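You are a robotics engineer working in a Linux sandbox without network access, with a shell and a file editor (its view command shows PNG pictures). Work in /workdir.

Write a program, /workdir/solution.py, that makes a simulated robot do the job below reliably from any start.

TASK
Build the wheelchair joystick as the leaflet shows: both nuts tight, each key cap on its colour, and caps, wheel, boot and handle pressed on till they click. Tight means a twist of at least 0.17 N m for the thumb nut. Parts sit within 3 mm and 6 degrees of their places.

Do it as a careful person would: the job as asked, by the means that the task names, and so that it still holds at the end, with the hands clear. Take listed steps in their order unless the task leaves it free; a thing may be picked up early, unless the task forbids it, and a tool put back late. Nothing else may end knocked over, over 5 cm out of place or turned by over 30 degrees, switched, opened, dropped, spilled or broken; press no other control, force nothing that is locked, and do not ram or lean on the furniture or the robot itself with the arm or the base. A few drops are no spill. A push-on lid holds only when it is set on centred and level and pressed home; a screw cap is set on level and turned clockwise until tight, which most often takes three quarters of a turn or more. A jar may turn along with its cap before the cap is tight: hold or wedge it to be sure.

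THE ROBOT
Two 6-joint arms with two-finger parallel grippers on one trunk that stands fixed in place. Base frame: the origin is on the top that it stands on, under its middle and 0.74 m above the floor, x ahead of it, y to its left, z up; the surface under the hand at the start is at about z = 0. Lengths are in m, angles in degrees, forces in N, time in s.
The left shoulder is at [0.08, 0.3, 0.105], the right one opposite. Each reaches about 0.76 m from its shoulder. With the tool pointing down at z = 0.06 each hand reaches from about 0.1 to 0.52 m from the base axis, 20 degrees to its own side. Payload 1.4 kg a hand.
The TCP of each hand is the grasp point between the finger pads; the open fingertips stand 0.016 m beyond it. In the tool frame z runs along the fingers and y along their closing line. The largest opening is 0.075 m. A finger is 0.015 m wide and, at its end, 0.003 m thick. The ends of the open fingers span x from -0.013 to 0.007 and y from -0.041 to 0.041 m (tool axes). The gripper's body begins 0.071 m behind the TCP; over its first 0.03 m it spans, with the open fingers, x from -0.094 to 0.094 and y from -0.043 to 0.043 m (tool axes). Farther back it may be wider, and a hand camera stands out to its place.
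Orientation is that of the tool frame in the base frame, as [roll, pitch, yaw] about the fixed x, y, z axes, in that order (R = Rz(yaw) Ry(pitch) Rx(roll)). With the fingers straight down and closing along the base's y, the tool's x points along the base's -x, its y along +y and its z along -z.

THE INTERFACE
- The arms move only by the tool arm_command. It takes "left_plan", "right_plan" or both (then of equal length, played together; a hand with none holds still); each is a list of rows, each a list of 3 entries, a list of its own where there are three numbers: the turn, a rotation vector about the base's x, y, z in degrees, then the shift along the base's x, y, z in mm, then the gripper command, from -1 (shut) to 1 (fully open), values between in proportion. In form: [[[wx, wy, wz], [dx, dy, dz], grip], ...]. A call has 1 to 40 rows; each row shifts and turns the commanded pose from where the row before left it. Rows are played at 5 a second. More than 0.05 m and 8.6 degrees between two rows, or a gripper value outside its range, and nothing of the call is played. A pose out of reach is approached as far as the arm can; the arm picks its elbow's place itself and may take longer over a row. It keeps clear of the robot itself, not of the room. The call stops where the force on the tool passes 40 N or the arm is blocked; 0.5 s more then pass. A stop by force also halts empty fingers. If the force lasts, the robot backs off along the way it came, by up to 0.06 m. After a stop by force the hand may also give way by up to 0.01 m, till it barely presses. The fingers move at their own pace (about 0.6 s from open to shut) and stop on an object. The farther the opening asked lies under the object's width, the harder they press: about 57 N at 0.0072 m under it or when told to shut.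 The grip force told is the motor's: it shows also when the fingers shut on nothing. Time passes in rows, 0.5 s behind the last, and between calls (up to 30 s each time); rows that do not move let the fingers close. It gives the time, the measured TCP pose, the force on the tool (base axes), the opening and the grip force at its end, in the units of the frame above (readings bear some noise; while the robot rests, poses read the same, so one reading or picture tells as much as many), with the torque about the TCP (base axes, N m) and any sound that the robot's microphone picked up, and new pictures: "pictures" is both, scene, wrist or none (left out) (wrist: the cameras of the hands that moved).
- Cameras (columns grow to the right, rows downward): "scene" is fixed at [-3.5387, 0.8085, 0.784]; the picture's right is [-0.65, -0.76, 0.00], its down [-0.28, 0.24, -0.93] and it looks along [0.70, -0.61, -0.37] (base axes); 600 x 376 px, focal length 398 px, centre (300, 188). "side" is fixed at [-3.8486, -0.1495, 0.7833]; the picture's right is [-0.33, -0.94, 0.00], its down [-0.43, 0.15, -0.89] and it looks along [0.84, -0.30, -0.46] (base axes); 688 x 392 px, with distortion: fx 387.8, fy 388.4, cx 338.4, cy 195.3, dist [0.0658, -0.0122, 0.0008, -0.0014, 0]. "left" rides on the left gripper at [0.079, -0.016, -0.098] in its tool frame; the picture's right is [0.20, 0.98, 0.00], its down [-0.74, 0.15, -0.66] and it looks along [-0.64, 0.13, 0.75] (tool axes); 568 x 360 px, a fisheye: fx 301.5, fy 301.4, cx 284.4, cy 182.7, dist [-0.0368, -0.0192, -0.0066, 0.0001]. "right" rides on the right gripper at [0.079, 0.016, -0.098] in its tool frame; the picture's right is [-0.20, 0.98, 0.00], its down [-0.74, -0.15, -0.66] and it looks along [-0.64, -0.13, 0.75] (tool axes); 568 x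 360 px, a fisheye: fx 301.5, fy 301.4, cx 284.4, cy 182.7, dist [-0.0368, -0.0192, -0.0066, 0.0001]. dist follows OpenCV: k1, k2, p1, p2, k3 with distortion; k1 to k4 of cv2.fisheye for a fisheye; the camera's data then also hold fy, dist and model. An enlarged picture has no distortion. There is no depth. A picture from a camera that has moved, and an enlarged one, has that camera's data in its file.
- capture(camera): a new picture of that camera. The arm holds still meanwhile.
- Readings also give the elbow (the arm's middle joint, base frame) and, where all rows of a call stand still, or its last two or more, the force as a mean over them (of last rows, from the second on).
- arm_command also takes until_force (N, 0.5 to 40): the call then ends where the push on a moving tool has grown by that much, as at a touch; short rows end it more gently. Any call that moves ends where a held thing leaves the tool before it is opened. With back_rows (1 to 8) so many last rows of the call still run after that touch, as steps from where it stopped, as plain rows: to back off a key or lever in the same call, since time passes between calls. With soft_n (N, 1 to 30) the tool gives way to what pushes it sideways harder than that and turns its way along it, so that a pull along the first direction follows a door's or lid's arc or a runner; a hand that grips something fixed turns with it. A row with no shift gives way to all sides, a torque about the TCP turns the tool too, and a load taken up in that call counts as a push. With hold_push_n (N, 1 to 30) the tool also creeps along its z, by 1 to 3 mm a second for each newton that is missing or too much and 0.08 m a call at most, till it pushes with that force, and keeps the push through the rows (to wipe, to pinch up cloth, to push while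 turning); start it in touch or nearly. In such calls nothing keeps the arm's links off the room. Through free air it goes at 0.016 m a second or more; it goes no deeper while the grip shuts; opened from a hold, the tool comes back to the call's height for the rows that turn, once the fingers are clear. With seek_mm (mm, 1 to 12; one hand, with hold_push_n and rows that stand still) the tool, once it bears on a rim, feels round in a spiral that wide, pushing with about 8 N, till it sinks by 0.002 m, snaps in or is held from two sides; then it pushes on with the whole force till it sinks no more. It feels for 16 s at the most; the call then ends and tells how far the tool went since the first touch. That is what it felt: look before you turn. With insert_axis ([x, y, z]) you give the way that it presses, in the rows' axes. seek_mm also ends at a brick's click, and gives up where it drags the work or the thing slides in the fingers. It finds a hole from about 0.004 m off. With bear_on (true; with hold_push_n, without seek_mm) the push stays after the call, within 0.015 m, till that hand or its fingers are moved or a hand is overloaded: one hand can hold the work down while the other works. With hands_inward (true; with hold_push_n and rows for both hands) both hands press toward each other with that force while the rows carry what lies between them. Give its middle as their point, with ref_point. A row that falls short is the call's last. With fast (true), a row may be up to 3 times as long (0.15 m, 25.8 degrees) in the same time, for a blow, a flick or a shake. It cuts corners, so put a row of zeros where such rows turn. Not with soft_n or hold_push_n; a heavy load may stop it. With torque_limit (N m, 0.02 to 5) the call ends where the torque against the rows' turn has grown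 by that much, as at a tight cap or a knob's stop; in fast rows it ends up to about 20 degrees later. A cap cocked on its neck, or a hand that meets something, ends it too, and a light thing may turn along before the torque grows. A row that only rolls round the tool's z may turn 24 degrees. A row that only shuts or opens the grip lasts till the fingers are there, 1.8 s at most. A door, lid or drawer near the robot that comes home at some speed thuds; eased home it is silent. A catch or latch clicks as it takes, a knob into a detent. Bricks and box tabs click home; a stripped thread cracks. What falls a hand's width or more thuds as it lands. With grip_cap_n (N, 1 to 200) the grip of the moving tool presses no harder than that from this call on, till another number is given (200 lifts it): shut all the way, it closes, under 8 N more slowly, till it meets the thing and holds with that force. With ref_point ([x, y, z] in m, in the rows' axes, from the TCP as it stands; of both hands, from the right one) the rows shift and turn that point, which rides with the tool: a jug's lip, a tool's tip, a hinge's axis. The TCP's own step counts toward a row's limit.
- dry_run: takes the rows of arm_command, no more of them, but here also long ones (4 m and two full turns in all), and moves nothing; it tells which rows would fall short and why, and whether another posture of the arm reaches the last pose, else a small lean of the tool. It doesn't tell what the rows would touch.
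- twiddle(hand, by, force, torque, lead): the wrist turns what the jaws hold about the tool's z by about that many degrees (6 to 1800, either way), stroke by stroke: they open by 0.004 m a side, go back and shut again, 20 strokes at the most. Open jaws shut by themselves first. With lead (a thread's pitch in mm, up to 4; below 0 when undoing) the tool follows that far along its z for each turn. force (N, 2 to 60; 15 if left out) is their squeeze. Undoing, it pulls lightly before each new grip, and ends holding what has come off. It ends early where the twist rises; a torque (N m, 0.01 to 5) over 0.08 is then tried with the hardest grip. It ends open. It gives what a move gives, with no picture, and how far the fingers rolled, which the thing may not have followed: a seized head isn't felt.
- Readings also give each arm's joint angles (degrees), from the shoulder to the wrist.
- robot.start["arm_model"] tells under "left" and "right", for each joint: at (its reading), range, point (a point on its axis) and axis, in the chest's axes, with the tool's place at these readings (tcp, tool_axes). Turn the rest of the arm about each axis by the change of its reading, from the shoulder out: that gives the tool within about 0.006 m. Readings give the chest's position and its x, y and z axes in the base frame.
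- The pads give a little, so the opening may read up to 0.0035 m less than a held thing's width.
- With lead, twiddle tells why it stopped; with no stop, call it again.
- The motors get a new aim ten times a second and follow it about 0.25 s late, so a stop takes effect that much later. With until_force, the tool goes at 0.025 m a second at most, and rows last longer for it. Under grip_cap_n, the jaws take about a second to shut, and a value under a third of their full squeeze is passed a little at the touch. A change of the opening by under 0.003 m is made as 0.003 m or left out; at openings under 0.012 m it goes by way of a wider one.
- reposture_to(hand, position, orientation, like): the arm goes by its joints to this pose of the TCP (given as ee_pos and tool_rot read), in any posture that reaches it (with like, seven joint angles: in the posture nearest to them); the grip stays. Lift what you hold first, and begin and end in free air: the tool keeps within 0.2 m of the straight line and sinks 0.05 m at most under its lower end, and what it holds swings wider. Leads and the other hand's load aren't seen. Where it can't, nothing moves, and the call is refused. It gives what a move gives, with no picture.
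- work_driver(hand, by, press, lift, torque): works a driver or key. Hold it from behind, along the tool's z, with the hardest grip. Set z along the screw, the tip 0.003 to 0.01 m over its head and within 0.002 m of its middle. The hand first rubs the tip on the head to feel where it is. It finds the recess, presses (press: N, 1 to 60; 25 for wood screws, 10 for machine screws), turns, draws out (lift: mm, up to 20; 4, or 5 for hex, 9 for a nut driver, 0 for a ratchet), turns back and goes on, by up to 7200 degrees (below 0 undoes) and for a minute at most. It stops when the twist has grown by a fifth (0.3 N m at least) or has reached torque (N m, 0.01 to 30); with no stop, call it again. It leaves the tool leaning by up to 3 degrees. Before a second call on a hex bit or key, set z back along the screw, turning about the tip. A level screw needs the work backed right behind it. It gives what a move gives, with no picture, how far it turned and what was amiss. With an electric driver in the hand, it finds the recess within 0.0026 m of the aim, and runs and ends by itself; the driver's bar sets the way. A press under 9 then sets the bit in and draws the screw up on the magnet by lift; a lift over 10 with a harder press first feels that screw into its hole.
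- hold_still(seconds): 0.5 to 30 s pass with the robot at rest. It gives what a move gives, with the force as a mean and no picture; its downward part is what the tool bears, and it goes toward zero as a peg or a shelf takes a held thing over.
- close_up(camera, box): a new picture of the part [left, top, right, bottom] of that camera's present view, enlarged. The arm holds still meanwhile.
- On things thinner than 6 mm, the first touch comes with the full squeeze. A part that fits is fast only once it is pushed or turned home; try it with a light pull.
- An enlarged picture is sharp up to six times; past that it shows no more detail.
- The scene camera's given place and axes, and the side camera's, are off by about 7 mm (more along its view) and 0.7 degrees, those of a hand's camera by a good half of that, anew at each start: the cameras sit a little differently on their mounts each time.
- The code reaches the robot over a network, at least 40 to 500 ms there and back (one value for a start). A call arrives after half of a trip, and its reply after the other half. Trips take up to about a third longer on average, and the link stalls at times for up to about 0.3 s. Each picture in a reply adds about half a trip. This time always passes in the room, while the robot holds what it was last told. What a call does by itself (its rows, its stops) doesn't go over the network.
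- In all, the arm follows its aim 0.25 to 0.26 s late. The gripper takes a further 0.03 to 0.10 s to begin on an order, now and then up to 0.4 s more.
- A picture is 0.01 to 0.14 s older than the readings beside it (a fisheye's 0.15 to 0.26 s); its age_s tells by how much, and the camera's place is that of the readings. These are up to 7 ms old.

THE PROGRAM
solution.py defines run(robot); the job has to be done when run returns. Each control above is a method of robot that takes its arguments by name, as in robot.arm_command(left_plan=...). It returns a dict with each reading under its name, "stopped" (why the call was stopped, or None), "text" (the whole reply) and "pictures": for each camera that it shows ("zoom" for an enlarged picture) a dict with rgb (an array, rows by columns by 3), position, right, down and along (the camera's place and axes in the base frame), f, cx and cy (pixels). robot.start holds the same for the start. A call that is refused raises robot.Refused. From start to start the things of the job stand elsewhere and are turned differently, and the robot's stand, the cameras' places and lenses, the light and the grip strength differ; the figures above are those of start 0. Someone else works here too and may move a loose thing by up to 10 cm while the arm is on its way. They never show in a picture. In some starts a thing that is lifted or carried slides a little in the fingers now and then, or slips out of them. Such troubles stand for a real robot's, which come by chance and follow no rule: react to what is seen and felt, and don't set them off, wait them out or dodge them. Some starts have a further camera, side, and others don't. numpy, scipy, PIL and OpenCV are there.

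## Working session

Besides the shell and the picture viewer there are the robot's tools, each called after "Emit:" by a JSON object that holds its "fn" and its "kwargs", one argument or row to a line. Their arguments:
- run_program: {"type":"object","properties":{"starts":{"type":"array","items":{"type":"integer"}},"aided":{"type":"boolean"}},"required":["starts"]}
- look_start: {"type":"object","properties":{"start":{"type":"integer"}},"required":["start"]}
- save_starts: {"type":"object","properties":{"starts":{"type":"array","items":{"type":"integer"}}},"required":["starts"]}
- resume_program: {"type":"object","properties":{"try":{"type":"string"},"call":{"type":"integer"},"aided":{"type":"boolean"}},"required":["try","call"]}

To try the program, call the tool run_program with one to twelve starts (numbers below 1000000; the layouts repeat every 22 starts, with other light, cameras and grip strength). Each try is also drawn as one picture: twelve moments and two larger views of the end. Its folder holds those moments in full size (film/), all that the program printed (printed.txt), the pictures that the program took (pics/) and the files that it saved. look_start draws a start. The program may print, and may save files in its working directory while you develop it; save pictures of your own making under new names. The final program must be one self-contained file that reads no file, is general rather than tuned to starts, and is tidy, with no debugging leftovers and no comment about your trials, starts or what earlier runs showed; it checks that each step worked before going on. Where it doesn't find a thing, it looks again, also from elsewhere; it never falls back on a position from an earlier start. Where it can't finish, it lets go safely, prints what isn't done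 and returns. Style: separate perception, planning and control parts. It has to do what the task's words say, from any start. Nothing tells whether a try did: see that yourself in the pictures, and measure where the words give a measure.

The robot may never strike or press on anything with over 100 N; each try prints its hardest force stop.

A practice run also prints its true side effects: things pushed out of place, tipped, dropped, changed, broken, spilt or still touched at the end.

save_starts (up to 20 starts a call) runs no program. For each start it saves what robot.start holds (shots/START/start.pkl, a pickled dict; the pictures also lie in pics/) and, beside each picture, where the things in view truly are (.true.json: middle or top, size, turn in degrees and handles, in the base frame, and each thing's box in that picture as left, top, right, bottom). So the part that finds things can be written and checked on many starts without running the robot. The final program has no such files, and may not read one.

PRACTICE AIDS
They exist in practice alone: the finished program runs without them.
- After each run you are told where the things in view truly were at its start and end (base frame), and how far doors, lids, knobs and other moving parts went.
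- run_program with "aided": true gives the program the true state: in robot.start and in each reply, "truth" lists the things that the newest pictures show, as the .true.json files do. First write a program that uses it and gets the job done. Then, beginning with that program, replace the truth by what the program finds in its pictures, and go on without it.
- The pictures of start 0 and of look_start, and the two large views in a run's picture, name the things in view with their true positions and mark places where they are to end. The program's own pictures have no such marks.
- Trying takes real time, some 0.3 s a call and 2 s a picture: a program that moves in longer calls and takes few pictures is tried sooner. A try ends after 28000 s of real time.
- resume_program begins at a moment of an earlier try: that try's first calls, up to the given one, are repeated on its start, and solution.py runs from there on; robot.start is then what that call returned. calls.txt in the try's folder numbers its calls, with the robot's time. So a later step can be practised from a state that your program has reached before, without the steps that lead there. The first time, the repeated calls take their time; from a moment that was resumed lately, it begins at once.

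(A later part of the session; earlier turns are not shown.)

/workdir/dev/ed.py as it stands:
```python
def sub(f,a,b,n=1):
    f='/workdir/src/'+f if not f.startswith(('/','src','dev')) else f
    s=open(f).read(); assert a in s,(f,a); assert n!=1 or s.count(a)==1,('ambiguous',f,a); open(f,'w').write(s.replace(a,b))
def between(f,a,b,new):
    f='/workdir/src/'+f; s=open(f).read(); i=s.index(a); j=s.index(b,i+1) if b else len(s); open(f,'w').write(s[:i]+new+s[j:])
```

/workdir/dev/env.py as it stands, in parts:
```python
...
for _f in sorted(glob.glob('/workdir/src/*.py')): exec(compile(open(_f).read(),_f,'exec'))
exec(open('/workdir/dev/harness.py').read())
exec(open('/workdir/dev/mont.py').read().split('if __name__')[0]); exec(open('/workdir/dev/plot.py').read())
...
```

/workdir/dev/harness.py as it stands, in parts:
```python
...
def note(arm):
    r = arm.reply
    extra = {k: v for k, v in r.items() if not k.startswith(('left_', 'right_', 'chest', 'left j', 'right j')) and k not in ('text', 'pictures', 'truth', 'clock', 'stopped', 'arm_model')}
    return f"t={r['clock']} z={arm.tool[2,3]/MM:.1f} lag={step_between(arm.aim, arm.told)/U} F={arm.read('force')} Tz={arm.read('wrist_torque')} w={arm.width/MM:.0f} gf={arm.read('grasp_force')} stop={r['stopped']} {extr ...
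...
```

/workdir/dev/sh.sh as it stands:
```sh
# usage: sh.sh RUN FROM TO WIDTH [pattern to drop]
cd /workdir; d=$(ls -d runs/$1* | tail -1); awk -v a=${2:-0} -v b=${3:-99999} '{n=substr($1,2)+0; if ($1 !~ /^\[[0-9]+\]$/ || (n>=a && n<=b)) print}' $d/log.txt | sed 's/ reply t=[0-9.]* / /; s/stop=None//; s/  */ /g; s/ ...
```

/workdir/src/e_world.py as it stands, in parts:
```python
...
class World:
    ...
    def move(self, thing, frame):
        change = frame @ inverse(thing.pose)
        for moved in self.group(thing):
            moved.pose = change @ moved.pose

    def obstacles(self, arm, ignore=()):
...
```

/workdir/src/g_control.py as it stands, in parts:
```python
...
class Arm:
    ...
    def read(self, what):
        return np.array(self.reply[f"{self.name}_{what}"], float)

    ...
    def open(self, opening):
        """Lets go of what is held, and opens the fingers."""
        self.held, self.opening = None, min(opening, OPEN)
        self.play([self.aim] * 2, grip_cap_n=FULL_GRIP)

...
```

View /tmp/a.png

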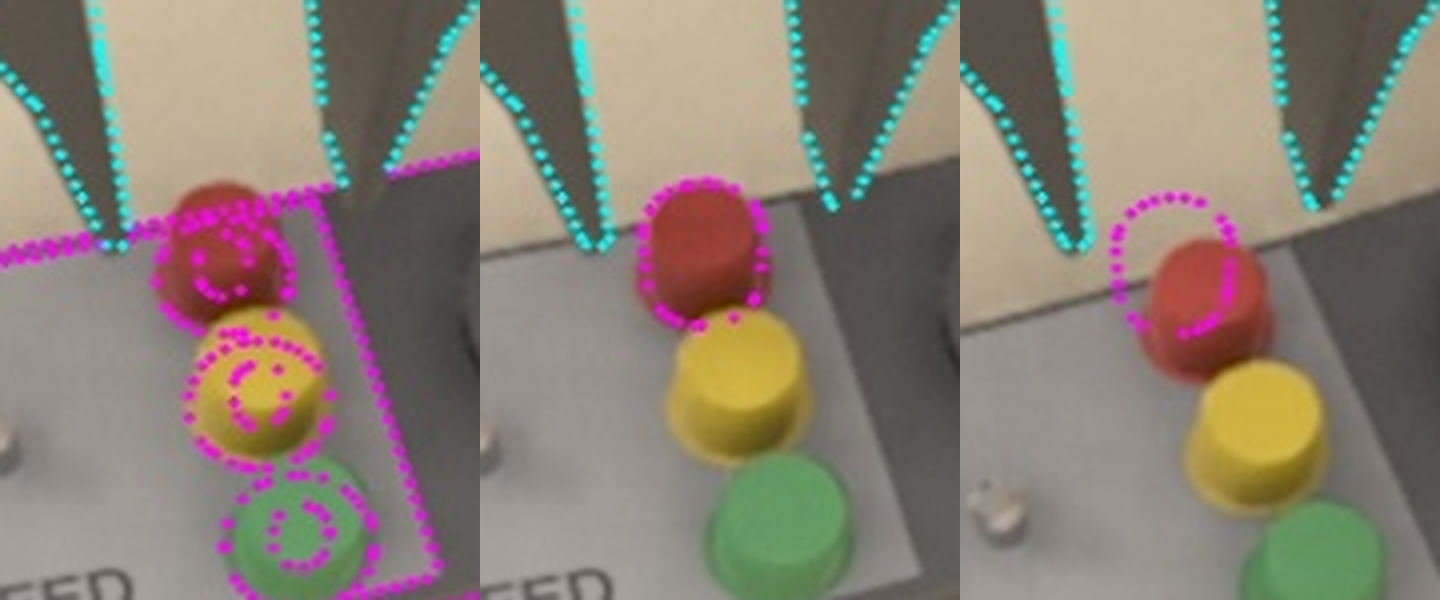

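```bash
cd /workdir && python3 - <<'E'
exec(open('dev/ed.py').read())
sub('e_world.py',"""            moved.pose = change @ moved.pose
""","""            moved.pose = frame if moved is thing else change @ moved.pose
""")
E
sh dev/sh.sh 029_start12 60 175 200 "candidate|in hand" | sed "s/{'head pan, tilt': [^}]*\]}//" | awk '/found/{f=1} f' | head -90
```

```text
(no output)
```

```bash
cd /workdir && python3 - <<'E'
exec(open('dev/ed.py').read())
sub('dev/harness.py',"k not in ('text', 'pictures',","k not in ('head pan, tilt', 'text', 'pictures',")
E
sed -i "s/s\/stop=None\/\/;/s\/stop=None\/\/; s\/{.head pan, tilt.: [^]]*]}\/\/;/" dev/sh.sh; cat dev/sh.sh; grep -n -E "found|TAKE|PUT|STEP|SETBACK|STATE" runs/029_start12/log.txt | cut -c1-150 | head -30
```

```text
# usage: sh.sh RUN FROM TO WIDTH [pattern to drop]
cd /workdir; d=$(ls -d runs/$1* | tail -1); awk -v a=${2:-0} -v b=${3:-99999} '{n=substr($1,2)+0; if ($1 !~ /^\[[0-9]+\]$/ || (n>=a && n<=b)) print}' $d/log.txt | sed 's/ reply t=[0-9.]* / /; s/stop=None//; s/{.head pan, tilt.: [^]]*]}//; s/  */ /g; s/\[ /[/g' | grep -v -E "dry every|target ball" | grep -v -E "${5:-zzzz}" | cut -c1-${4:-200}
59:[54] found [('cover', array([318.81, 401.19,  -0.32]), False), ('case', array([124.86, 148.69,  -0.23]), False), ('circuit board', array([305.44, 1
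60:[54] STATE state_54.pkl
145:[154] TAKE case [124.86 148.69  -0.23] left 0 0 75.000
157:[163] PUT case [233.16 -86.28   0.  ] 41.000
185:[179] TAKE green cap [ 307.66 -108.04   -0.17] right 315 0 36.000
198:[188] PUT green cap [ 353.54 -237.63    0.  ] 52.000
211:[196] STEP circuit board
215:[199] TAKE circuit board [305.44 191.4    0.09] left 270 0 40.000
225:[206] SETBACK something keeps the fingers from the circuit board
227:[207] STEP circuit board
229:[208] TAKE circuit board [306.42 187.53   0.48] left 270 0 40.000
239:[215] SETBACK something keeps the fingers from the circuit board
241:[216] STEP circuit board
243:[217] TAKE circuit board [306.47 188.16   0.36] left 270 0 40.000
253:[224] SETBACK something keeps the fingers from the circuit board
255:[225] STEP circuit board
257:[226] TAKE circuit board [306.26 188.29   0.61] left 270 0 40.000
267:[233] SETBACK something keeps the fingers from the circuit board
269:[234] STEP circuit board
271:[235] TAKE circuit board [306.41 188.07   0.51] left 270 0 40.000
281:[242] SETBACK something keeps the fingers from the circuit board
283:[243] STEP circuit board
285:[244] TAKE circuit board [306.36 188.3    0.44] left 270 0 40.000
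295:[251] SETBACK something keeps the fingers from the circuit board
```

```bash
cd /workdir && sed -n 1,62p runs/029_start12/log.txt | grep -v candidate | sed "s/{'head pan.*//" | cut -c1-130 | head -50; sed -n 61,70p runs/029_start12/log.txt | cut -c1-260; sh dev/sh.sh 029_start12 153 208 180 "candidate|dry"
```

```text
[1] right reply t=3.0 z=139.7 lag=[ 0.3   0.31  0.03  0.84  1.3  -0.29] F=[ 0.1  0.2 -0.8] Tz=[ 0.    0.   -0.05] w=75 gf=0.1 stop
[2] dry every row is in reach
[3] right reply t=8.2 z=134.4 lag=[-0.07  0.14  0.31  0.19  0.35 -0.59] F=[ 1.  -0.4  0.7] Tz=[-0.02  0.02  0.03] w=75 gf=0.0 stop
[5] dry every row is in reach
[6] right reply t=14.2 z=220.3 lag=[-0.12  0.13 -0.08  0.76 -1.06  0.32] F=[0.2 0.4 0.3] Tz=[ 0.   -0.01  0.  ] w=75 gf=0.1 stop=N
[8] dry every row is in reach
[9] right reply t=18.3 z=140.4 lag=[ 0.42 -0.26 -0.13  0.67  0.62  0.45] F=[ 0.5  0.2 -0.1] Tz=[ 0.02  0.   -0.01] w=75 gf=0.1 sto
[11] dry every row is in reach
[12] right reply t=25.1 z=136.4 lag=[ 0.22  0.12 -0.21  0.48 -0.39  1.43] F=[0.1 0.7 0. ] Tz=[0.01 0.02 0.  ] w=75 gf=0.0 stop=Non
[14] dry every row is in reach
[15] right reply t=30.7 z=220.4 lag=[0.17 0.08 0.32 1.08 0.54 0.42] F=[-0.1  0.3  0. ] Tz=[ 0.02 -0.04  0.02] w=75 gf=0.0 stop=Non
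[17] dry every row is in reach
[18] right reply t=35.5 z=141.2 lag=[ 0.14 -0.09 -0.34  0.42 -0.4   1.25] F=[0.2 0.5 1.2] Tz=[-0.07  0.   -0.03] w=75 gf=0.1 stop=
[20] dry every row is in reach
[21] right reply t=41.8 z=136.9 lag=[ 0.12 -0.1   0.01  0.13  0.51  1.91] F=[ 0.3 -0.5  1.3] Tz=[ 0.   -0.01  0.01] w=75 gf=0.0 st
[23] dry every row is in reach
[24] right reply t=47.9 z=220.2 lag=[-0.11  0.13 -0.29  1.16  0.73  0.22] F=[0.4 0.7 0.1] Tz=[ 0.02 -0.01 -0.01] w=75 gf=0.1 stop=
[26] dry every row is in reach
[27] right reply t=52.1 z=140.6 lag=[ 0.08  0.02  0.14 -0.33  0.09  0.65] F=[ 0.2 -0.8  0.5] Tz=[-0.01 -0.01  0.03] w=75 gf=0.0 st
[29] dry every row is in reach
[30] right reply t=61.4 z=136.3 lag=[-0.14  0.21 -0.1  -0.06  0.41  1.28] F=[-0.6  0.3  0.7] Tz=[ 0.   -0.03 -0.01] w=75 gf=0.1 st
[32] dry every row is in reach
[33] right reply t=66.7 z=219.5 lag=[-0.26  0.05  0.18  0.05 -0.43 -0.48] F=[ 1.   0.3 -0.3] Tz=[0.   0.03 0.01] w=75 gf=0.1 stop=
[34] fingers [-0.18  0.23  0.67] 0.813
[35] dry every row is in reach
[36] right reply t=84.0 z=173.9 lag=[ 0.01  0.05 -0.03 -0.26  0.82 -1.01] F=[ 0.   0.3 -0.7] Tz=[-0.06  0.02  0.01] w=75 gf=0.1 st
[37] right reply t=86.3 z=136.1 lag=[-0.28  0.   -0.09  0.76  0.06  1.09] F=[0.4 1.2 0.6] Tz=[-0.03  0.06 -0.05] w=75 gf=0.0 stop=
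[39] dry every row is in reach
[40] right reply t=91.6 z=160.2 lag=[ 0.13  0.15 -0.05  0.73  0.1   0.14] F=[-0.1  0.6  0.7] Tz=[-0.01  0.01  0.01] w=75 gf=0.1 st
[41] dry every row is in reach
[42] left reply t=98.9 z=135.8 lag=[-0.09 -0.19 -0.11 -0.57  0.19  0.81] F=[ 0.1 -0.2  0.5] Tz=[ 0.04 -0.02  0.02] w=75 gf=0.0 sto
[44] dry every row is in reach
[45] left reply t=106.4 z=139.3 lag=[ 0.2   0.16 -0.03  0.07  0.21 -0.75] F=[ 0.  -0.1  0.4] Tz=[0.01 0.01 0.  ] w=75 gf=0.0 stop=
[46] fingers [ 5.61  2.27 -2.86] 0.745
[47] dry every row is in reach
[48] left reply t=117.1 z=135.4 lag=[ 0.34  0.14 -0.14 -0.52  0.37  0.39] F=[0.2 0.2 0.3] Tz=[0.   0.04 0.  ] w=75 gf=0.1 stop=Non
[50] dry every row is in reach
[51] left reply t=122.3 z=218.1 lag=[-0.29  0.19  0.02 -1.12 -0.35 -1.86] F=[-0.9  0.9 -0.6] Tz=[-0.05  0.03 -0.01] w=75 gf=0.1 st
[53] dry every row is in reach
[54] left reply t=126.1 z=161.1 lag=[ 0.4  -0.08  0.01 -1.26  0.1   1.06] F=[0.6 0.4 0.8] Tz=[0.01 0.03 0.  ] w=75 gf=0.0 stop=Non
[54] found [('cover', array([318.81, 401.19,  -0.32]), False), ('case', array([124.86, 148.69,  -0.23]), False), ('circuit board',
[54] STATE state_54.pkl
[55] dry every row is in reach
[56] right reply t=160.4 z=135.3 lag=[-0.29 -0.18 -0.1   0.67  0.35  0.28] F=[-0.4  0.2 -0.1] Tz=[ 0.01  0.02 -0.02] w=75 gf=0.0 s
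[55] dry every row is in reach
[56] right reply t=160.4 z=135.3 lag=[-0.29 -0.18 -0.1   0.67  0.35  0.28] F=[-0.4  0.2 -0.1] Tz=[ 0.01  0.02 -0.02] w=75 gf=0.0 stop=None {'head pan, tilt': [9.7, 63.3]}
[58] dry every row is in reach
[59] right reply t=165.8 z=219.4 lag=[-0.4   0.07 -0.33  0.35 -0.18 -0.69] F=[ 0.   0.6 -1.5] Tz=[-0.02  0.01 -0.01] w=75 gf=0.1 stop=None {'head pan, tilt': [9.7, 63.3]}
[61] dry every row is in reach
[62] right reply t=170.1 z=140.2 lag=[ 0.08 -0.07 -0.26 -0.11 -0.09  0.23] F=[ 0.6 -0.2  0.4] Tz=[-0.05  0.02 -0.01] w=75 gf=0.1 stop=None {'head pan, tilt': [9.7, 63.3]}
[64] dry every row is in reach
[65] right reply t=176.0 z=137.1 lag=[ 0.27  0.02 -0.17 -0.28  0.74  2.22] F=[-0.6 -0.3  0.1] Tz=[-0.01 -0.01 -0.02] w=75 gf=0.1 stop=None {'head pan, tilt': [9.7, 63.3]}
[67] dry every row is in reach
[68] right reply t=181.3 z=221.2 lag=[ 0.16 -0.2  -0.21  1.55  1.46  1.23] F=[ 0.2  0.3 -0.3] Tz=[ 0.01 -0.03  0.01] w=75 gf=0.2 stop=None {'head pan, tilt': [9.7, 63.3]}
[154] TAKE case [124.86 148.69 -0.23] left 0 0 75.000
[156] left z=88.8 lag=[-0.32 -0.19 -0.09 0.16 -0.18 2. ] F=[-0.9 0. 0.6] Tz=[-0.02 0.03 -0.01] w=75 gf=0.0 
[157] look case [0.1 0.01 0.03 1.48 -0.26 -0.29] 0.879 0.826 432.528 z -0.524
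[158] left z=77.7 lag=[0.02 0.02 -0.14 -0.43 0.06 1.3 ] F=[0.6 -0.8 -0.9] Tz=[-0.02 0.01 0.01] w=75 gf=0.0 
[159] left z=34.6 lag=[0.06 -0.04 0.02 -0.85 1.03 1.47] F=[-0.8 -0.9 -0.2] Tz=[0. -0.02 0.01] w=75 gf=0.1 
[160] left z=27.3 lag=[0.18 0.02 0.18 -0.15 1. 1.33] F=[0.3 -0.2 0.7] Tz=[-0.01 0. 0.01] w=75 gf=0.2 
[160] miss [-0.66 -0.03 0.15] 0.656
[161] left z=27.1 lag=[-0.1 -0.12 0.29 0.25 -0. 1.13] F=[0.1 -1.9 0.9] Tz=[0.12 -0.02 -0.01] w=56 gf=49.4 
[162] in hand case firm [0.04 0.28 0.08 -0.93 -0.35 0.08] 0.916 slid [-0.02 0.37 0.06 -1.39 -0.33 0.13] 0.919
[163] TRUTH joystick case [128. 152. 51.] yaw 7.000 tilt 0 moved [0. 2. 23.]
[163] left z=51.2 lag=[0.27 0.14 0.17 -1.46 2.13 -2.72] F=[-1.2 0.1 -2.4] Tz=[-0.05 0.03 0.01] w=56 gf=50.0 
[163] PUT case [233.16 -86.28 0. ] 41.000
[164] TRUTH joystick case [128. 152. 52.] yaw 7.000 tilt 0 moved [0. 0. 1.]
[165] TRUTH joystick case [247. -76. 48.] yaw 43.000 tilt 1 moved [119. -228. -4.]
[165] left z=50.1 lag=[0.83 0.3 -0.18 0.2 2.53 -2.83] F=[-0.5 0.5 -2.2] Tz=[0. 0. 0.03] w=56 gf=50.5 
[166] in hand case firm [-0.01 -0.02 0.07 -0.47 0.03 0.14] 0.825 slid [-0.04 -0.05 0.09 -0.55 0.07 0.21] 0.840
[167] TRUTH joystick case [246. -77. 32.] yaw 43.000 tilt 1 moved [-1. -1. -16.]
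[167] left z=34.1 lag=[1.17 0.38 0.09 -0.27 3.86 -3.8 ] F=[-0.5 1.1 -2. ] Tz=[0. 0.01 0.01] w=56 gf=50.3 
[168] TRUTH joystick case [246. -78. 28.] yaw 43.000 tilt 0 moved [0. -1. -4.]
[168] left z=30.1 lag=[1.01 0.25 0.37 -0.37 4.14 -0.97] F=[0.8 -0.4 0.5] Tz=[-0.04 0.08 -0.04] w=56 gf=50.1 
[168] miss [0.11 -0.29 -2.83] 0.799
[169] TRUTH joystick case [247. -78. 28.] yaw 43.000 tilt 0 moved [1. 0. 0.]
[169] left z=30.0 lag=[0.8 0.02 0.16 -0.19 3.43 1.77] F=[0.3 -0.2 0.3] Tz=[0.06 0.11 -0.01] w=56 gf=49.7 
[169] miss [-0.1 0.68 -2.74] 1.045
[170] left z=29.6 lag=[0.34 0.01 -0.04 0.06 2.86 4.15] F=[1.3 -1.5 1.7] Tz=[0.31 -0.13 -0.02] w=56 gf=49.3 
[170] miss [-0.1 0.67 -2.37] 1.035
[171] left z=29.5 lag=[0.31 0. -0.25 0.31 2.1 6.45] F=[1.1 -1.1 3.9] Tz=[0.34 -0.03 -0.01] w=56 gf=49.7 
[171] miss [-0.11 0.67 -2.27] 1.037
[172] left z=29.7 lag=[-0.28 -0.58 -0.03 0.85 1.43 8.85] F=[1.1 -1.7 4.8] Tz=[0.34 -0.07 -0.02] w=56 gf=50.3 
[172] miss [-0.68 0.9 -2.46] 1.492
[173] TRUTH joystick case [247. -79. 28.] yaw 43.000 tilt 0 moved [0. -1. 0.]
[173] left z=23.4 lag=[0.36 -0.22 -0.06 0.15 1.53 2.65] F=[-0.1 -0.1 0.8] Tz=[0.04 0.02 -0.01] w=75 gf=0.0 
[174] left z=76.7 lag=[0.5 -0.08 -0.06 0.78 1.62 -3.01] F=[0.1 0.1 0. ] Tz=[0.02 -0.04 0. ] w=75 gf=0.0 
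[175] look case [-0.08 -0.27 -0.02 -0.25 1.64 1.59] 0.702 0.650 354.426 z 1.586
[177] left z=160.6 lag=[-0.06 0.16 0.15 -0.06 0.24 0.65] F=[1.1 -0.4 0.7] Tz=[0.01 -0.01 -0.01] w=75 gf=0.1 
[179] TAKE green cap [307.66 -108.04 -0.17] right 315 0 36.000
[181] right z=45.9 lag=[0.12 -0.09 -0.08 0.26 -0.04 1.98] F=[0.5 -0.5 0.2] Tz=[-0.05 0. 0. ] w=36 gf=0.1 
[182] look green cap [-0.04 -0.01 2.68 0.83 0.48 0.04] 0.953 0.933 51.353 z -0.134
[183] right z=35.6 lag=[-0.06 -0.03 -0.11 -0.64 -0.57 1.48] F=[-3.9 -2. -0.2] Tz=[0.02 -0.05 0.01] w=36 gf=0.1 
[184] right z=27.0 lag=[-0.17 -0.05 -0.15 0.09 -1.16 1.58] F=[-0.1 0.6 0.5] Tz=[-0.02 0. -0.03] w=36 gf=0.1 
[185] right z=21.1 lag=[-0.19 -0.14 -0.1 0.42 -0.9 2.8 ] F=[-0.3 -0.9 1.1] Tz=[-0.04 0.01 -0.01] w=36 gf=0.0 
[185] miss [-0.3 -0.21 -1.19] 0.367
[186] TRUTH key cap [319. -99. 6.] yaw -69.000 tilt 0 moved [1. 1. 0.]
[186] right z=19.8 lag=[-0.18 -0.28 -0.1 0.32 -0.4 1.6 ] F=[-0.4 -0.2 0.7] Tz=[-0.02 -0.01 0.02] w=13 gf=50.0 
[187] in hand green cap firm [0. 0.04 -0. -1.58 0.15 -0.18] 0.979 slid [0.01 -0.8 -0. -1. 0.26 -1.23] 0.929
[188] TRUTH key cap [318. -100. 30.] yaw -69.000 tilt 0 moved [-1. -1. 24.]
[188] right z=44.2 lag=[-0.43 0.21 -0.17 -0.55 -1.13 -2.11] F=[0.2 -0.2 -0.9] Tz=[0.02 0.01 -0.02] w=13 gf=50.0 
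[188] PUT green cap [353.54 -237.63 0. ] 52.000
[190] TRUTH key cap [366. -227. 35.] yaw -22.000 tilt 0 moved [48. -127. 5.]
[190] right z=48.8 lag=[-0.06 -0.38 -0.25 0.07 0.45 2.91] F=[0.1 -0.1 0.8] Tz=[0.03 0. 0.01] w=13 gf=49.8 
[191] in hand green cap firm [0. 0.01 -0. -0. 0.03 -0.05] 0.979 slid [0. -0.14 -0. 0.52 0.14 -0.93] 0.950
[192] TRUTH key cap [365. -227. 14.] yaw -22.000 tilt 0 moved [-1. 0. -21.]
[192] right z=28.4 lag=[-0.16 -0.36 -0.1 -0.22 0.14 3.28] F=[0.4 1.2 1.1] Tz=[0.01 0.02 0.03] w=13 gf=50.0 
[193] TRUTH key cap [366. -227. 6.] yaw -22.000 tilt 0 moved [1. 0. -8.]
[193] right z=20.3 lag=[-0.26 -0.35 0.16 -0.11 -0.03 3.36] F=[0.4 1.1 1.5] Tz=[-0.03 0. 0. ] w=13 gf=50.1 
[193] miss [-0.05 0.21 -0.1 ] 0.263
[194] right z=18.9 lag=[-0.09 -0.13 -0.13 0.19 0.07 1.96] F=[0.9 -0.1 -0.2] Tz=[-0.02 0. -0.03] w=36 gf=0.1 
[195] right z=38.9 lag=[-0.13 0.28 -0.13 -1.63 0.17 -2.24] F=[0.4 -0.2 -2. ] Tz=[0.04 -0.01 -0.02] w=36 gf=0.0 
[196] look green cap [-0.03 -0.01 0.74 -0.62 1.07 -0.05] 0.937 0.918 50.136 z -0.051
[196] STEP circuit board
[198] right z=161.3 lag=[0.22 0.14 -0.12 -0.45 0.18 1.24] F=[0.8 0.4 0.5] Tz=[0. 0.01 0.03] w=36 gf=0.1 
[199] TAKE circuit board [305.44 191.4 0.09] left 270 0 40.000
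[201] left z=53.3 lag=[-0.02 -0.32 0.22 0.1 0.15 1.46] F=[0.4 0. -0.2] Tz=[0.05 0.02 0.02] w=40 gf=0.2 
[202] look circuit board [0.27 -0.07 -0.12 0.97 -3.87 0.4 ] 0.892 0.876 274.345 z 0.483
[203] left z=43.6 lag=[-0.17 -0.26 0.14 -0.33 1.5 0.91] F=[0.2 0.1 0.9] Tz=[0.04 0. 0.02] w=40 gf=0.1 
[204] left z=31.1 lag=[-0.13 -0.3 0.17 0.17 0.75 1.54] F=[0.4 0. 0.4] Tz=[0.02 -0.03 0. ] w=40 gf=0.0 
[205] left z=29.3 lag=[0.03 -0.53 0.3 0.9 0.35 7.35] F=[0.3 -1. 5.7] Tz=[-0.07 -0.02 -0.02] w=40 gf=0.1 
[205] miss [-0.5 0.32 -5.84] 0.595
[206] left z=28.9 lag=[-0.07 -0.76 0.44 1.58 -0.03 12.78] F=[0.6 -2.6 10.8] Tz=[-0.14 0.08 -0.01] w=40 gf=0.1 
[206] miss [-0.45 0.34 -5.46] 0.566
[206] SETBACK something keeps the fingers from the circuit board
[207] left z=73.8 lag=[0.38 0.3 -0.07 -1.07 1.93 -2.21] F=[0.4 -0.3 -0.9] Tz=[0. -0.04 0.02] w=40 gf=0.0 
[207] STEP circuit board
[208] TAKE circuit board [306.42 187.53 0.48] left 270 0 40.000
 File "solution.py", line 2262, in run
 job.persist(left[0]); job.done.append(left.pop(0).kind.name); rel(job)
 ~~~~~~~~~~~^^^^^^^^^
 File "solution.py", line 1952, in persist
 raise Setback(f"the {step.kind.name} could not be fitted")
<run_path>.Setback: the circuit board could not be fitted
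```

```bash
cd /workdir && grep -E "fingers|found|FOUND|TAKE|PUT|STEP|SETBACK|STATE" runs/029_start3/log.txt | cut -c1-120 | head -40; grep -E "fingers|found|FOUND|TAKE|PUT|STEP|SETBACK|STATE|stop=[^N]" runs/029_start6/log.txt | cut -c1-140 | head -70
```

```text
[34] fingers [ 1.92  1.92 -2.47] 0.786
[67] fingers [ 1.1   5.08 -2.16] 0.683
[75] found [('cover', array([363.2 ,  97.63,   0.03]), False), ('case', array([ 169.32, -204.1 ,   -0.3 ]), False), ('ci
[75] STATE state_75.pkl
[77] TAKE thumb nut [307.53 -69.62  -0.08] right 60 0 43.500
[86] PUT thumb nut [132.58  -8.81   0.  ] 16.000
[98] TAKE case [ 169.32 -204.1    -0.3 ] left 0 12 75.000
[108] PUT case [233.06 -86.18   0.  ] 31.000
[115] SETBACK something lies under the case
[116] PUT case [210.    40.29   0.  ] -60.000
[129] TAKE case [209.87  40.47  -0.65] left 0 0 75.000
[138] PUT case [233.06 -86.18   0.  ] 31.000
[150] TAKE case [233.22 -85.75   3.46] left 180 0 75.000
[161] PUT case [200.   -57.41   0.  ] 60.000
[169] SETBACK something lies under the case
[170] PUT case [247.36  92.02   0.  ] -108.000
[182] TAKE case [247.67 100.9   -7.8 ] left 0 0 75.000
[185] SETBACK the case is not where it was
[204] FOUND case [249.47  92.74  -1.43] -108.046
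[205] TAKE case [249.47  92.74  -1.43] left 0 0 75.000
[214] PUT case [209.78 -69.27   0.  ] 47.000
[227] TAKE case [210.86 -69.06   2.76] left 180 0 75.000
[237] PUT case [200.   -57.41   0.  ] 60.000
[244] SETBACK something lies under the case
[245] PUT case [247.36  92.02   0.  ] -108.000
[255] TAKE case [246.52  91.98   0.15] left 0 0 75.000
[264] PUT case [216.57 -67.77   0.  ] 36.000
[277] TAKE case [217.45 -66.55   2.79] left 180 0 75.000
[287] PUT case [200.   -57.41   0.  ] 60.000
[294] SETBACK something lies under the case
[295] PUT case [247.36  92.02   0.  ] -108.000
[307] TAKE case [247.25 100.98  -7.71] left 0 0 75.000
[310] SETBACK the case is not where it was
[34] fingers [-6.   -0.61  0.66] 0.787
[65] fingers [-3.21  2.23  3.2 ] 0.796
[67] found [('case', array([ 364.2 , -129.98,   -0.53]), False), ('circuit board', array([ 88.9 , -77.82,  -0.38]), False), ('stick unit', a
[67] STATE state_67.pkl
[85] FOUND cover [60.15 49.69 -0.54] -88.728
[86] TAKE case [ 364.2  -129.98   -0.53] right 0 0 75.000
[89] SETBACK the case is not where it was
[108] FOUND case [ 162.21 -266.83   -1.26] -151.374
[109] TAKE case [ 162.21 -266.83   -1.26] right 180 -15 75.000
[115] SETBACK something keeps the fingers from the case
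[117] TAKE case [ 161.21 -267.28   -0.57] right 180 -15 75.000
[128] PUT case [ 270.34 -147.28    0.  ] -4.000
[134] SETBACK something lies under the case
[135] PUT case [ 270.34 -147.28    0.  ] -4.000
[141] right reply t=379.5 z=20.3 lag=[ 1.81 -5.15 -0.66  8.95  6.43 20.71] F=[0.3 0.3 1.1] Tz=[-0.03 -0.04 -0.01] w=74 gf=0.0 stop=stopped i
[144] TAKE case [ 269.99 -148.09   -1.05] right 0 0 75.000
[155] PUT case [ 254.05 -515.61    0.  ] -38.000
[164] STEP circuit board
[165] TAKE circuit board [ 88.9  -77.82  -0.38] right 90 0 40.000
[174] PUT circuit board [232.39 -79.46   0.  ] 32.000
[184] TAKE circuit board [234.55 -83.45  -0.4 ] right 0 0 40.000
[274] SETBACK the circuit board does not go into its seat
[275] PUT circuit board [ 342.54 -450.33    0.  ] -28.000
[283] STEP circuit board
[284] TAKE circuit board [ 344.17 -450.86   -0.69] right 0 0 40.000
[372] SETBACK the circuit board does not go into its seat
[373] PUT circuit board [ 342.54 -450.33    0.  ] -28.000
[381] STEP circuit board
[382] TAKE circuit board [ 343.8  -450.92   -0.59] right 0 0 40.000
[466] SETBACK the circuit board does not go into its seat
[467] PUT circuit board [ 342.54 -450.33    0.  ] -28.000
```

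```bash
cd /workdir && sh dev/sh.sh 029_start3 98 186 160 "candidate|dry" | head -120
```

```text
[98] TAKE case [169.32 -204.1 -0.3 ] left 0 12 75.000
[100] left z=84.8 lag=[0.37 -0.17 0.2 -0.96 0.01 -2.82] F=[-0.2 -0.9 -0.8] Tz=[-0.02 0. 0.03] w=75 gf=0.1 
[101] look case [-0.64 0.3 0.02 -0.76 -3.31 6.85] 0.865 0.694 527.527 z 6.553
[102] left z=91.2 lag=[-0.28 0.09 0.06 -0.42 -0.57 2.04] F=[-0.6 -0.6 0.4] Tz=[-0.01 -0.01 0.03] w=75 gf=0.0 
[103] left z=44.6 lag=[-0.6 0.07 -0.11 0.3 -1.25 4.3 ] F=[-0.4 0.7 0.3] Tz=[0.02 -0.01 -0.02] w=75 gf=0.0 
[104] left z=31.7 lag=[-0.01 0.09 0.13 0.28 -0.22 0.46] F=[0.1 -1.1 0.8] Tz=[-0.01 0.02 0. ] w=75 gf=0.0 
[104] miss [-0. -1.25 3.76] 1.253
[105] left z=35.4 lag=[-0.03 -0. 0.09 0.89 0.41 0.42] F=[0. 1.1 -0.6] Tz=[0.03 0.01 -0.02] w=75 gf=0.1 
[105] miss [-0.58 -0.7 0.06] 0.911
[106] TRUTH joystick case [172. -207. 28.] yaw -89.000 tilt 0 moved [1. 0. 0.]
[106] left z=36.3 lag=[-0.13 0.09 0.16 0.49 0.51 1.32] F=[-0.4 -0.6 0.6] Tz=[-0.11 -0.03 -0.03] w=56 gf=56.5 
[107] in hand case firm [0.3 -0.33 0.39 0.37 0.28 1.2 ] 0.895 slid [0.3 -0.36 0.4 0.34 0.29 1.25] 0.895
[108] TRUTH joystick case [171. -201. 46.] yaw -89.000 tilt 2 moved [-1. 6. 18.]
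[108] left z=56.3 lag=[1.43 0.46 0.2 -0.33 3.22 -7.05] F=[-1.1 1.1 -2.7] Tz=[0.07 -0.02 -0.03] w=56 gf=56.0 
[108] PUT case [233.06 -86.18 0. ] 31.000
[110] TRUTH joystick case [234. -90. 43.] yaw 30.000 tilt 2 moved [63. 111. -3.]
[110] left z=50.5 lag=[0.78 0.79 -0.19 -1.62 -0.12 -5.19] F=[0.4 -0.5 -2.1] Tz=[-0.06 0.07 0.01] w=56 gf=56.3 
[111] in hand case firm [-0.1 -0.1 0.15 -0.05 0.17 0.16] 0.652 slid [-0.11 -0.11 0.15 -0.06 0.18 0.18] 0.654
[112] TRUTH joystick case [235. -89. 29.] yaw 30.000 tilt 1 moved [1. 1. -14.]
[112] left z=36.2 lag=[1.06 1.14 -0.06 -2.97 0.83 -6.7 ] F=[0.7 -0.2 -1.3] Tz=[-0.06 0.07 0.04] w=56 gf=56.0 
[113] TRUTH joystick case [236. -90. 28.] yaw 30.000 tilt 0 moved [1. -1. -1.]
[113] left z=34.9 lag=[0.49 0.81 0.04 -2.34 0.05 -1.48] F=[0.8 -2.2 0.6] Tz=[0.02 0.11 0.04] w=56 gf=55.9 
[113] miss [-0.69 0.92 -5.03] 1.317
[114] left z=34.7 lag=[0.17 0.74 0.08 -2.49 -0.78 3.47] F=[1.1 -3.7 3. ] Tz=[0.11 0.16 0.01] w=56 gf=56.2 
[114] miss [0.14 0.98 -4.78] 1.051
[115] left z=34.9 lag=[-0.53 0.53 0.17 -2.2 -1.18 8.69] F=[0.2 -1.9 4.1] Tz=[0.22 0.09 0.02] w=56 gf=55.9 
[115] miss [-0.3 0.63 -4.9 ] 0.863
[115] SETBACK something lies under the case
[116] TRUTH joystick case [234. -90. 75.] yaw 30.000 tilt 0 moved [-2. 0. 47.]
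[116] left z=82.7 lag=[0.48 0.78 0.08 -0.67 0.37 -3.86] F=[-0.4 1.5 -3. ] Tz=[-0.08 0.09 -0.03] w=56 gf=56.1 
[116] PUT case [210. 40.29 0. ] -60.000
[117] TRUTH joystick case [233. -90. 75.] yaw 30.000 tilt 0 moved [-1. 0. 0.]
[118] TRUTH joystick case [251. 97. 136.] yaw -47.000 tilt 9 moved [18. 187. 61.]
[118] left z=145.0 lag=[0.6 0.78 0.3 -1.89 1.72 -2.88] F=[0.8 -0.7 -1.9] Tz=[0.07 0.09 0.02] w=56 gf=55.9 
[119] TRUTH joystick case [214. 41. 48.] yaw -61.000 tilt 5 moved [-37. -56. -88.]
[119] left z=54.6 lag=[0.91 0.51 0.27 -1.51 3.33 -1.27] F=[0.1 0.4 -1. ] Tz=[0.1 0.02 0.02] w=56 gf=56.1 
[120] in hand case firm [-0.05 1.33 -0.61 0.9 0.33 -0.05] 0.592 slid [0.13 3.52 -0.38 2.09 0.01 2.35] 0.868
[121] TRUTH joystick case [216. 39. 31.] yaw -61.000 tilt 1 moved [2. -2. -17.]
[121] left z=34.6 lag=[1.49 0.72 0.3 -1.61 4.4 -4.27] F=[-0.3 -0.1 -1.4] Tz=[0.11 0.06 0. ] w=56 gf=56.0 
[122] TRUTH joystick case [216. 39. 28.] yaw -61.000 tilt 1 moved [0. 0. -3.]
[122] left z=30.9 lag=[1.24 0.55 0.4 -1.43 4.54 -2.87] F=[0.5 -0.9 -0.1] Tz=[0.2 0.12 -0.01] w=56 gf=56.1 
[122] miss [-0.25 -0.15 -1.48] 0.458
[123] left z=30.8 lag=[1.22 0.54 0.5 -1.11 4.63 -1.44] F=[-0.4 -0.2 0.5] Tz=[0.16 0.12 0. ] w=56 gf=55.9 
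[123] miss [-0.25 -0.15 -1.38] 0.459
[124] TRUTH joystick case [216. 38. 28.] yaw -61.000 tilt 0 moved [0. -1. 0.]
[124] left z=30.8 lag=[1.29 0.58 0.4 -1.09 4.41 -0.11] F=[-0.7 0.6 0.9] Tz=[0.15 0.14 0.02] w=56 gf=56.4 
[124] miss [0.18 0.18 -1.23] 0.429
[125] left z=30.7 lag=[1.27 0.57 0.3 -1.32 4.05 1.08] F=[-0.3 0.7 3. ] Tz=[0.24 0.23 0. ] w=56 gf=56.1 
[125] miss [0.27 0.28 -1.13] 0.562
[126] left z=31.0 lag=[0.23 0.17 0.34 0.58 0.65 1.68] F=[0.8 -0.5 0.7] Tz=[0.11 0. 0. ] w=75 gf=0.1 
[127] left z=86.6 lag=[0.26 0.19 0.44 0.91 0.89 -1.74] F=[-0.1 -0.3 -0.2] Tz=[-0.02 0.01 0.01] w=75 gf=0.1 
[128] look case [-0.12 0.41 0.04 0.14 0.46 -0.65] 0.900 0.810 588.231 z -0.647
[129] TAKE case [209.87 40.47 -0.65] left 0 0 75.000
[131] left z=89.1 lag=[-0.51 -0.24 0.04 -0.02 0.28 2.91] F=[-0.6 -0.9 0.2] Tz=[0.03 0.04 0.02] w=75 gf=0.2 
[132] look case [-0.08 -0.48 -0.05 0.2 -0.06 2.17] 0.966 0.924 500.553 z 1.522
[133] left z=79.4 lag=[-0.36 -0.22 0.14 -0.4 0.77 1.76] F=[-0.1 0.6 -0.5] Tz=[-0.04 0.01 0. ] w=75 gf=0.0 
[134] left z=37.0 lag=[-0.24 -0.21 0.23 0.43 -0.84 2.27] F=[-0.7 0.8 0.7] Tz=[0.01 0.02 0.01] w=75 gf=0.1 
[135] left z=29.3 lag=[-0.04 -0.16 0.43 0.53 -1.1 2.02] F=[-0.2 0.7 0.9] Tz=[0.03 0. 0. ] w=75 gf=0.1 
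[135] miss [-0.07 0.16 0.21] 0.175
[136] TRUTH joystick case [216. 39. 28.] yaw -61.000 tilt 0 moved [0. 1. 0.]
[136] left z=28.6 lag=[-0.23 -0.04 0.42 0.63 -1.1 1.32] F=[0.3 -1.7 0.9] Tz=[0.18 0.08 0.05] w=56 gf=55.9 
[137] in hand case firm [0.16 0.03 0.1 0.05 0.66 -0.78] 0.885 slid [0.16 -0.01 0.1 0.3 0.65 -0.82] 0.889
[138] TRUTH joystick case [216. 39. 47.] yaw -61.000 tilt 1 moved [0. 0. 19.]
[138] left z=48.7 lag=[0.43 0.23 0.33 -0.47 0.54 -6.76] F=[0.5 -0.4 -3.3] Tz=[-0.03 0.02 0. ] w=56 gf=56.5 
[138] PUT case [233.06 -86.18 0. ] 31.000
[140] TRUTH joystick case [239. -87. 45.] yaw 30.000 tilt 1 moved [23. -126. -2.]
[140] left z=48.0 lag=[0.66 -0.25 0.06 1.39 1.71 -4.04] F=[0. -0.4 -2.3] Tz=[0.02 -0.07 0. ] w=56 gf=56.0 
[141] in hand case firm [0. 0.1 -0. -0.27 0.01 0.03] 0.835 slid [0.05 -0.17 0.01 1.07 -0.01 -0.16] 0.864
[142] TRUTH joystick case [239. -87. 29.] yaw 30.000 tilt 1 moved [0. 0. -16.]
[142] left z=32.8 lag=[1.13 -0.38 0.12 1.6 3.16 -5.37] F=[-0.2 0.3 -1.5] Tz=[0.02 0.04 -0.01] w=56 gf=55.9 
[143] TRUTH joystick case [238. -88. 28.] yaw 30.000 tilt 1 moved [-1. -1. -1.]
[143] left z=30.9 lag=[0.89 -0.13 0.17 1.18 2.95 -0.65] F=[0.9 -2. 1.3] Tz=[0.05 -0.09 -0.02] w=56 gf=55.8 
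[143] miss [0.59 0.31 -4.72] 0.718
[144] left z=30.6 lag=[0.79 -0.19 0.33 1.14 2.91 3.82] F=[0.3 -2.2 3.2] Tz=[0.03 -0.16 0.02] w=56 gf=55.8 
[144] miss [0.09 0.05 -4.4 ] 0.326
[145] left z=30.3 lag=[0.59 -0.3 0.49 1.33 3.04 7.97] F=[-0.4 0.2 2.8] Tz=[0.01 -0.22 0.12] w=56 gf=56.1 
[145] miss [-0.14 -0.09 -4.05] 0.363
[146] left z=30.0 lag=[0.49 -0.36 0.55 1.15 2.8 11.87] F=[0.8 -0.6 5.7] Tz=[0.06 -0.25 0.08] w=56 gf=55.8 
[146] miss [0.22 0.22 -3.83] 0.367
[147] left z=24.9 lag=[-0.16 -0.63 0.35 1.85 1.4 6.87] F=[-0.7 1.3 1.4] Tz=[0.04 0.01 0. ] w=75 gf=0.0 
[148] left z=73.2 lag=[0.52 -0.21 0.25 1.28 1.04 -4.11] F=[0.8 0.2 0.1] Tz=[0.03 -0.08 0.02] w=75 gf=0.1 
[149] look case [-0.21 0.52 -0.06 0.38 0.65 3.46] 0.859 0.833 320.370 z 3.458
[150] TAKE case [233.22 -85.75 3.46] left 180 0 75.000
[152] left z=87.7 lag=[0.47 0.19 0.15 0.97 0.66 -2.89] F=[1. -1.4 0.5] Tz=[0.03 0.01 0.04] w=75 gf=0.0 
[153] look case [0.25 -0.73 0.02 -0.87 -1.77 1.1 ] 0.826 0.817 323.811 z 4.554
[154] left z=85.4 lag=[0.17 0.14 0.18 1.34 -0.63 -0.98] F=[1.4 -0.7 0.3] Tz=[0.01 -0.01 0.01] w=75 gf=0.0 
[155] left z=42.2 lag=[0.03 0.17 0.01 1.02 0.85 1.69] F=[-0.1 1.2 0. ] Tz=[0.02 -0.02 0.01] w=75 gf=0.1 
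[156] left z=33.9 lag=[-0.42 0.14 -0.06 0.88 -0.31 3.08] F=[-0.6 0.2 0.2] Tz=[0.05 0.04 0.01] w=75 gf=0.0 
[156] miss [0.15 1.2 -1.3 ] 1.214
[157] left z=30.3 lag=[-0.12 0.21 -0.13 0.31 0.34 0.8 ] F=[-0.1 0.6 0.9] Tz=[0. -0.01 -0.04] w=75 gf=0.1 
[157] miss [0.58 -0.78 2.23] 0.976
[158] left z=31.9 lag=[-0.22 0.15 -0.2 -0.26 0.35 0.18] F=[-1.1 1.3 -0.2] Tz=[-0.02 -0.02 0.02] w=75 gf=0.0 
[158] miss [0.56 -0.06 0.66] 0.563
[159] left z=32.0 lag=[-0.05 0.26 0. -0.26 0.65 0.28] F=[-0.8 0.9 0. ] Tz=[-0.05 -0.02 0.01] w=56 gf=56.4 
[160] in hand case firm [0.07 0.08 -0.11 -0.28 0.66 0.43] 0.839 slid [0.05 0.1 -0.11 -0.42 0.67 0.46] 0.833
[161] TRUTH joystick case [238. -88. 48.] yaw 30.000 tilt 1 moved [0. 0. 20.]
[161] left z=52.8 lag=[0.64 0.45 0.01 0.33 1.14 -7.09] F=[0.2 0.5 -2.9] Tz=[-0.01 -0.02 0.02] w=56 gf=56.3 
[161] PUT case [200. -57.41 0. ] 60.000
[163] TRUTH joystick case [205. -58. 45.] yaw 59.000 tilt 1 moved [-33. 30. -3.]
[163] left z=49.2 lag=[0.34 0.61 -0.13 -0.37 0.78 -3.65] F=[1.5 0. -1.7] Tz=[0.01 -0.02 0.01] w=56 gf=56.4 
[164] in hand case firm [-0.04 0.06 -0.01 -0.26 0.06 0.05] 0.853 slid [-0.05 0.07 -0.01 -0.36 0.07 0.07] 0.858
[165] TRUTH joystick case [205. -58. 29.] yaw 59.000 tilt 0 moved [0. 0. -16.]
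[165] left z=33.3 lag=[0.15 0.79 0.06 -0.38 0.73 -5.18] F=[0. -1.4 -1.8] Tz=[-0.02 0. -0.02] w=56 gf=55.7 
[166] TRUTH joystick case [205. -58. 28.] yaw 59.000 tilt 0 moved [0. 0. -1.]
[166] left z=31.6 lag=[-0.06 0.73 0.06 -0.91 0.25 -0.57] F=[0.2 -1.4 0.4] Tz=[0.12 0.04 0. ] w=56 gf=55.9 
[166] miss [0.55 0.54 -4.56] 0.774
[167] left z=31.3 lag=[-0.05 0.6 0.05 -1.12 -0.22 3.72] F=[1.3 -2.4 3.8] Tz=[0.16 0.15 0.02] w=56 gf=55.8 
[167] miss [0.18 0.41 -4.24] 0.456
[168] left z=31.1 lag=[-0.47 0.48 0.05 -1.05 -0.26 7.9 ] F=[0.5 -1.5 4.4] Tz=[0.15 0.19 0.06] w=56 gf=55.9 
[168] miss [-0.05 0.16 -4.1 ] 0.185
[169] left z=31.0 lag=[-0.49 0.48 0.04 -1.04 -0.45 11.93] F=[0.5 -3.4 6.7] Tz=[0.22 0.27 0.02] w=56 gf=55.8 
[169] miss [0.05 0.16 -4. ] 0.177
[169] SETBACK something lies under the case
[170] TRUTH joystick case [205. -58. 67.] yaw 59.000 tilt 1 moved [0. 0. 39.]
[170] left z=71.4 lag=[0.48 0.74 -0.07 -1.18 -0.48 -7.88] F=[0.5 -0.8 -1.4] Tz=[-0.05 -0.01 -0.01] w=56 gf=55.6 
[170] PUT case [247.36 92.02 0. ] -108.000
[172] TRUTH joystick case [234. 64. 84.] yaw -145.000 tilt 1 moved [29. 122. 17.]
[172] left z=84.1 lag=[1. -0.06 -0.22 -0. 1.91 -4.28] F=[-0.5 0.1 -1.9] Tz=[-0.03 0.02 -0.03] w=56 gf=56.4 
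[173] TRUTH joystick case [254. 90. 51.] yaw -109.000 tilt 1 moved [20. 26. -33.]
[173] left z=51.3 lag=[1.02 0.18 0.07 -1.1 1.71 -1.65] F=[-0.7 -0.7 -1.6] Tz=[-0.02 -0.01 0.02] w=56 gf=55.3 
```

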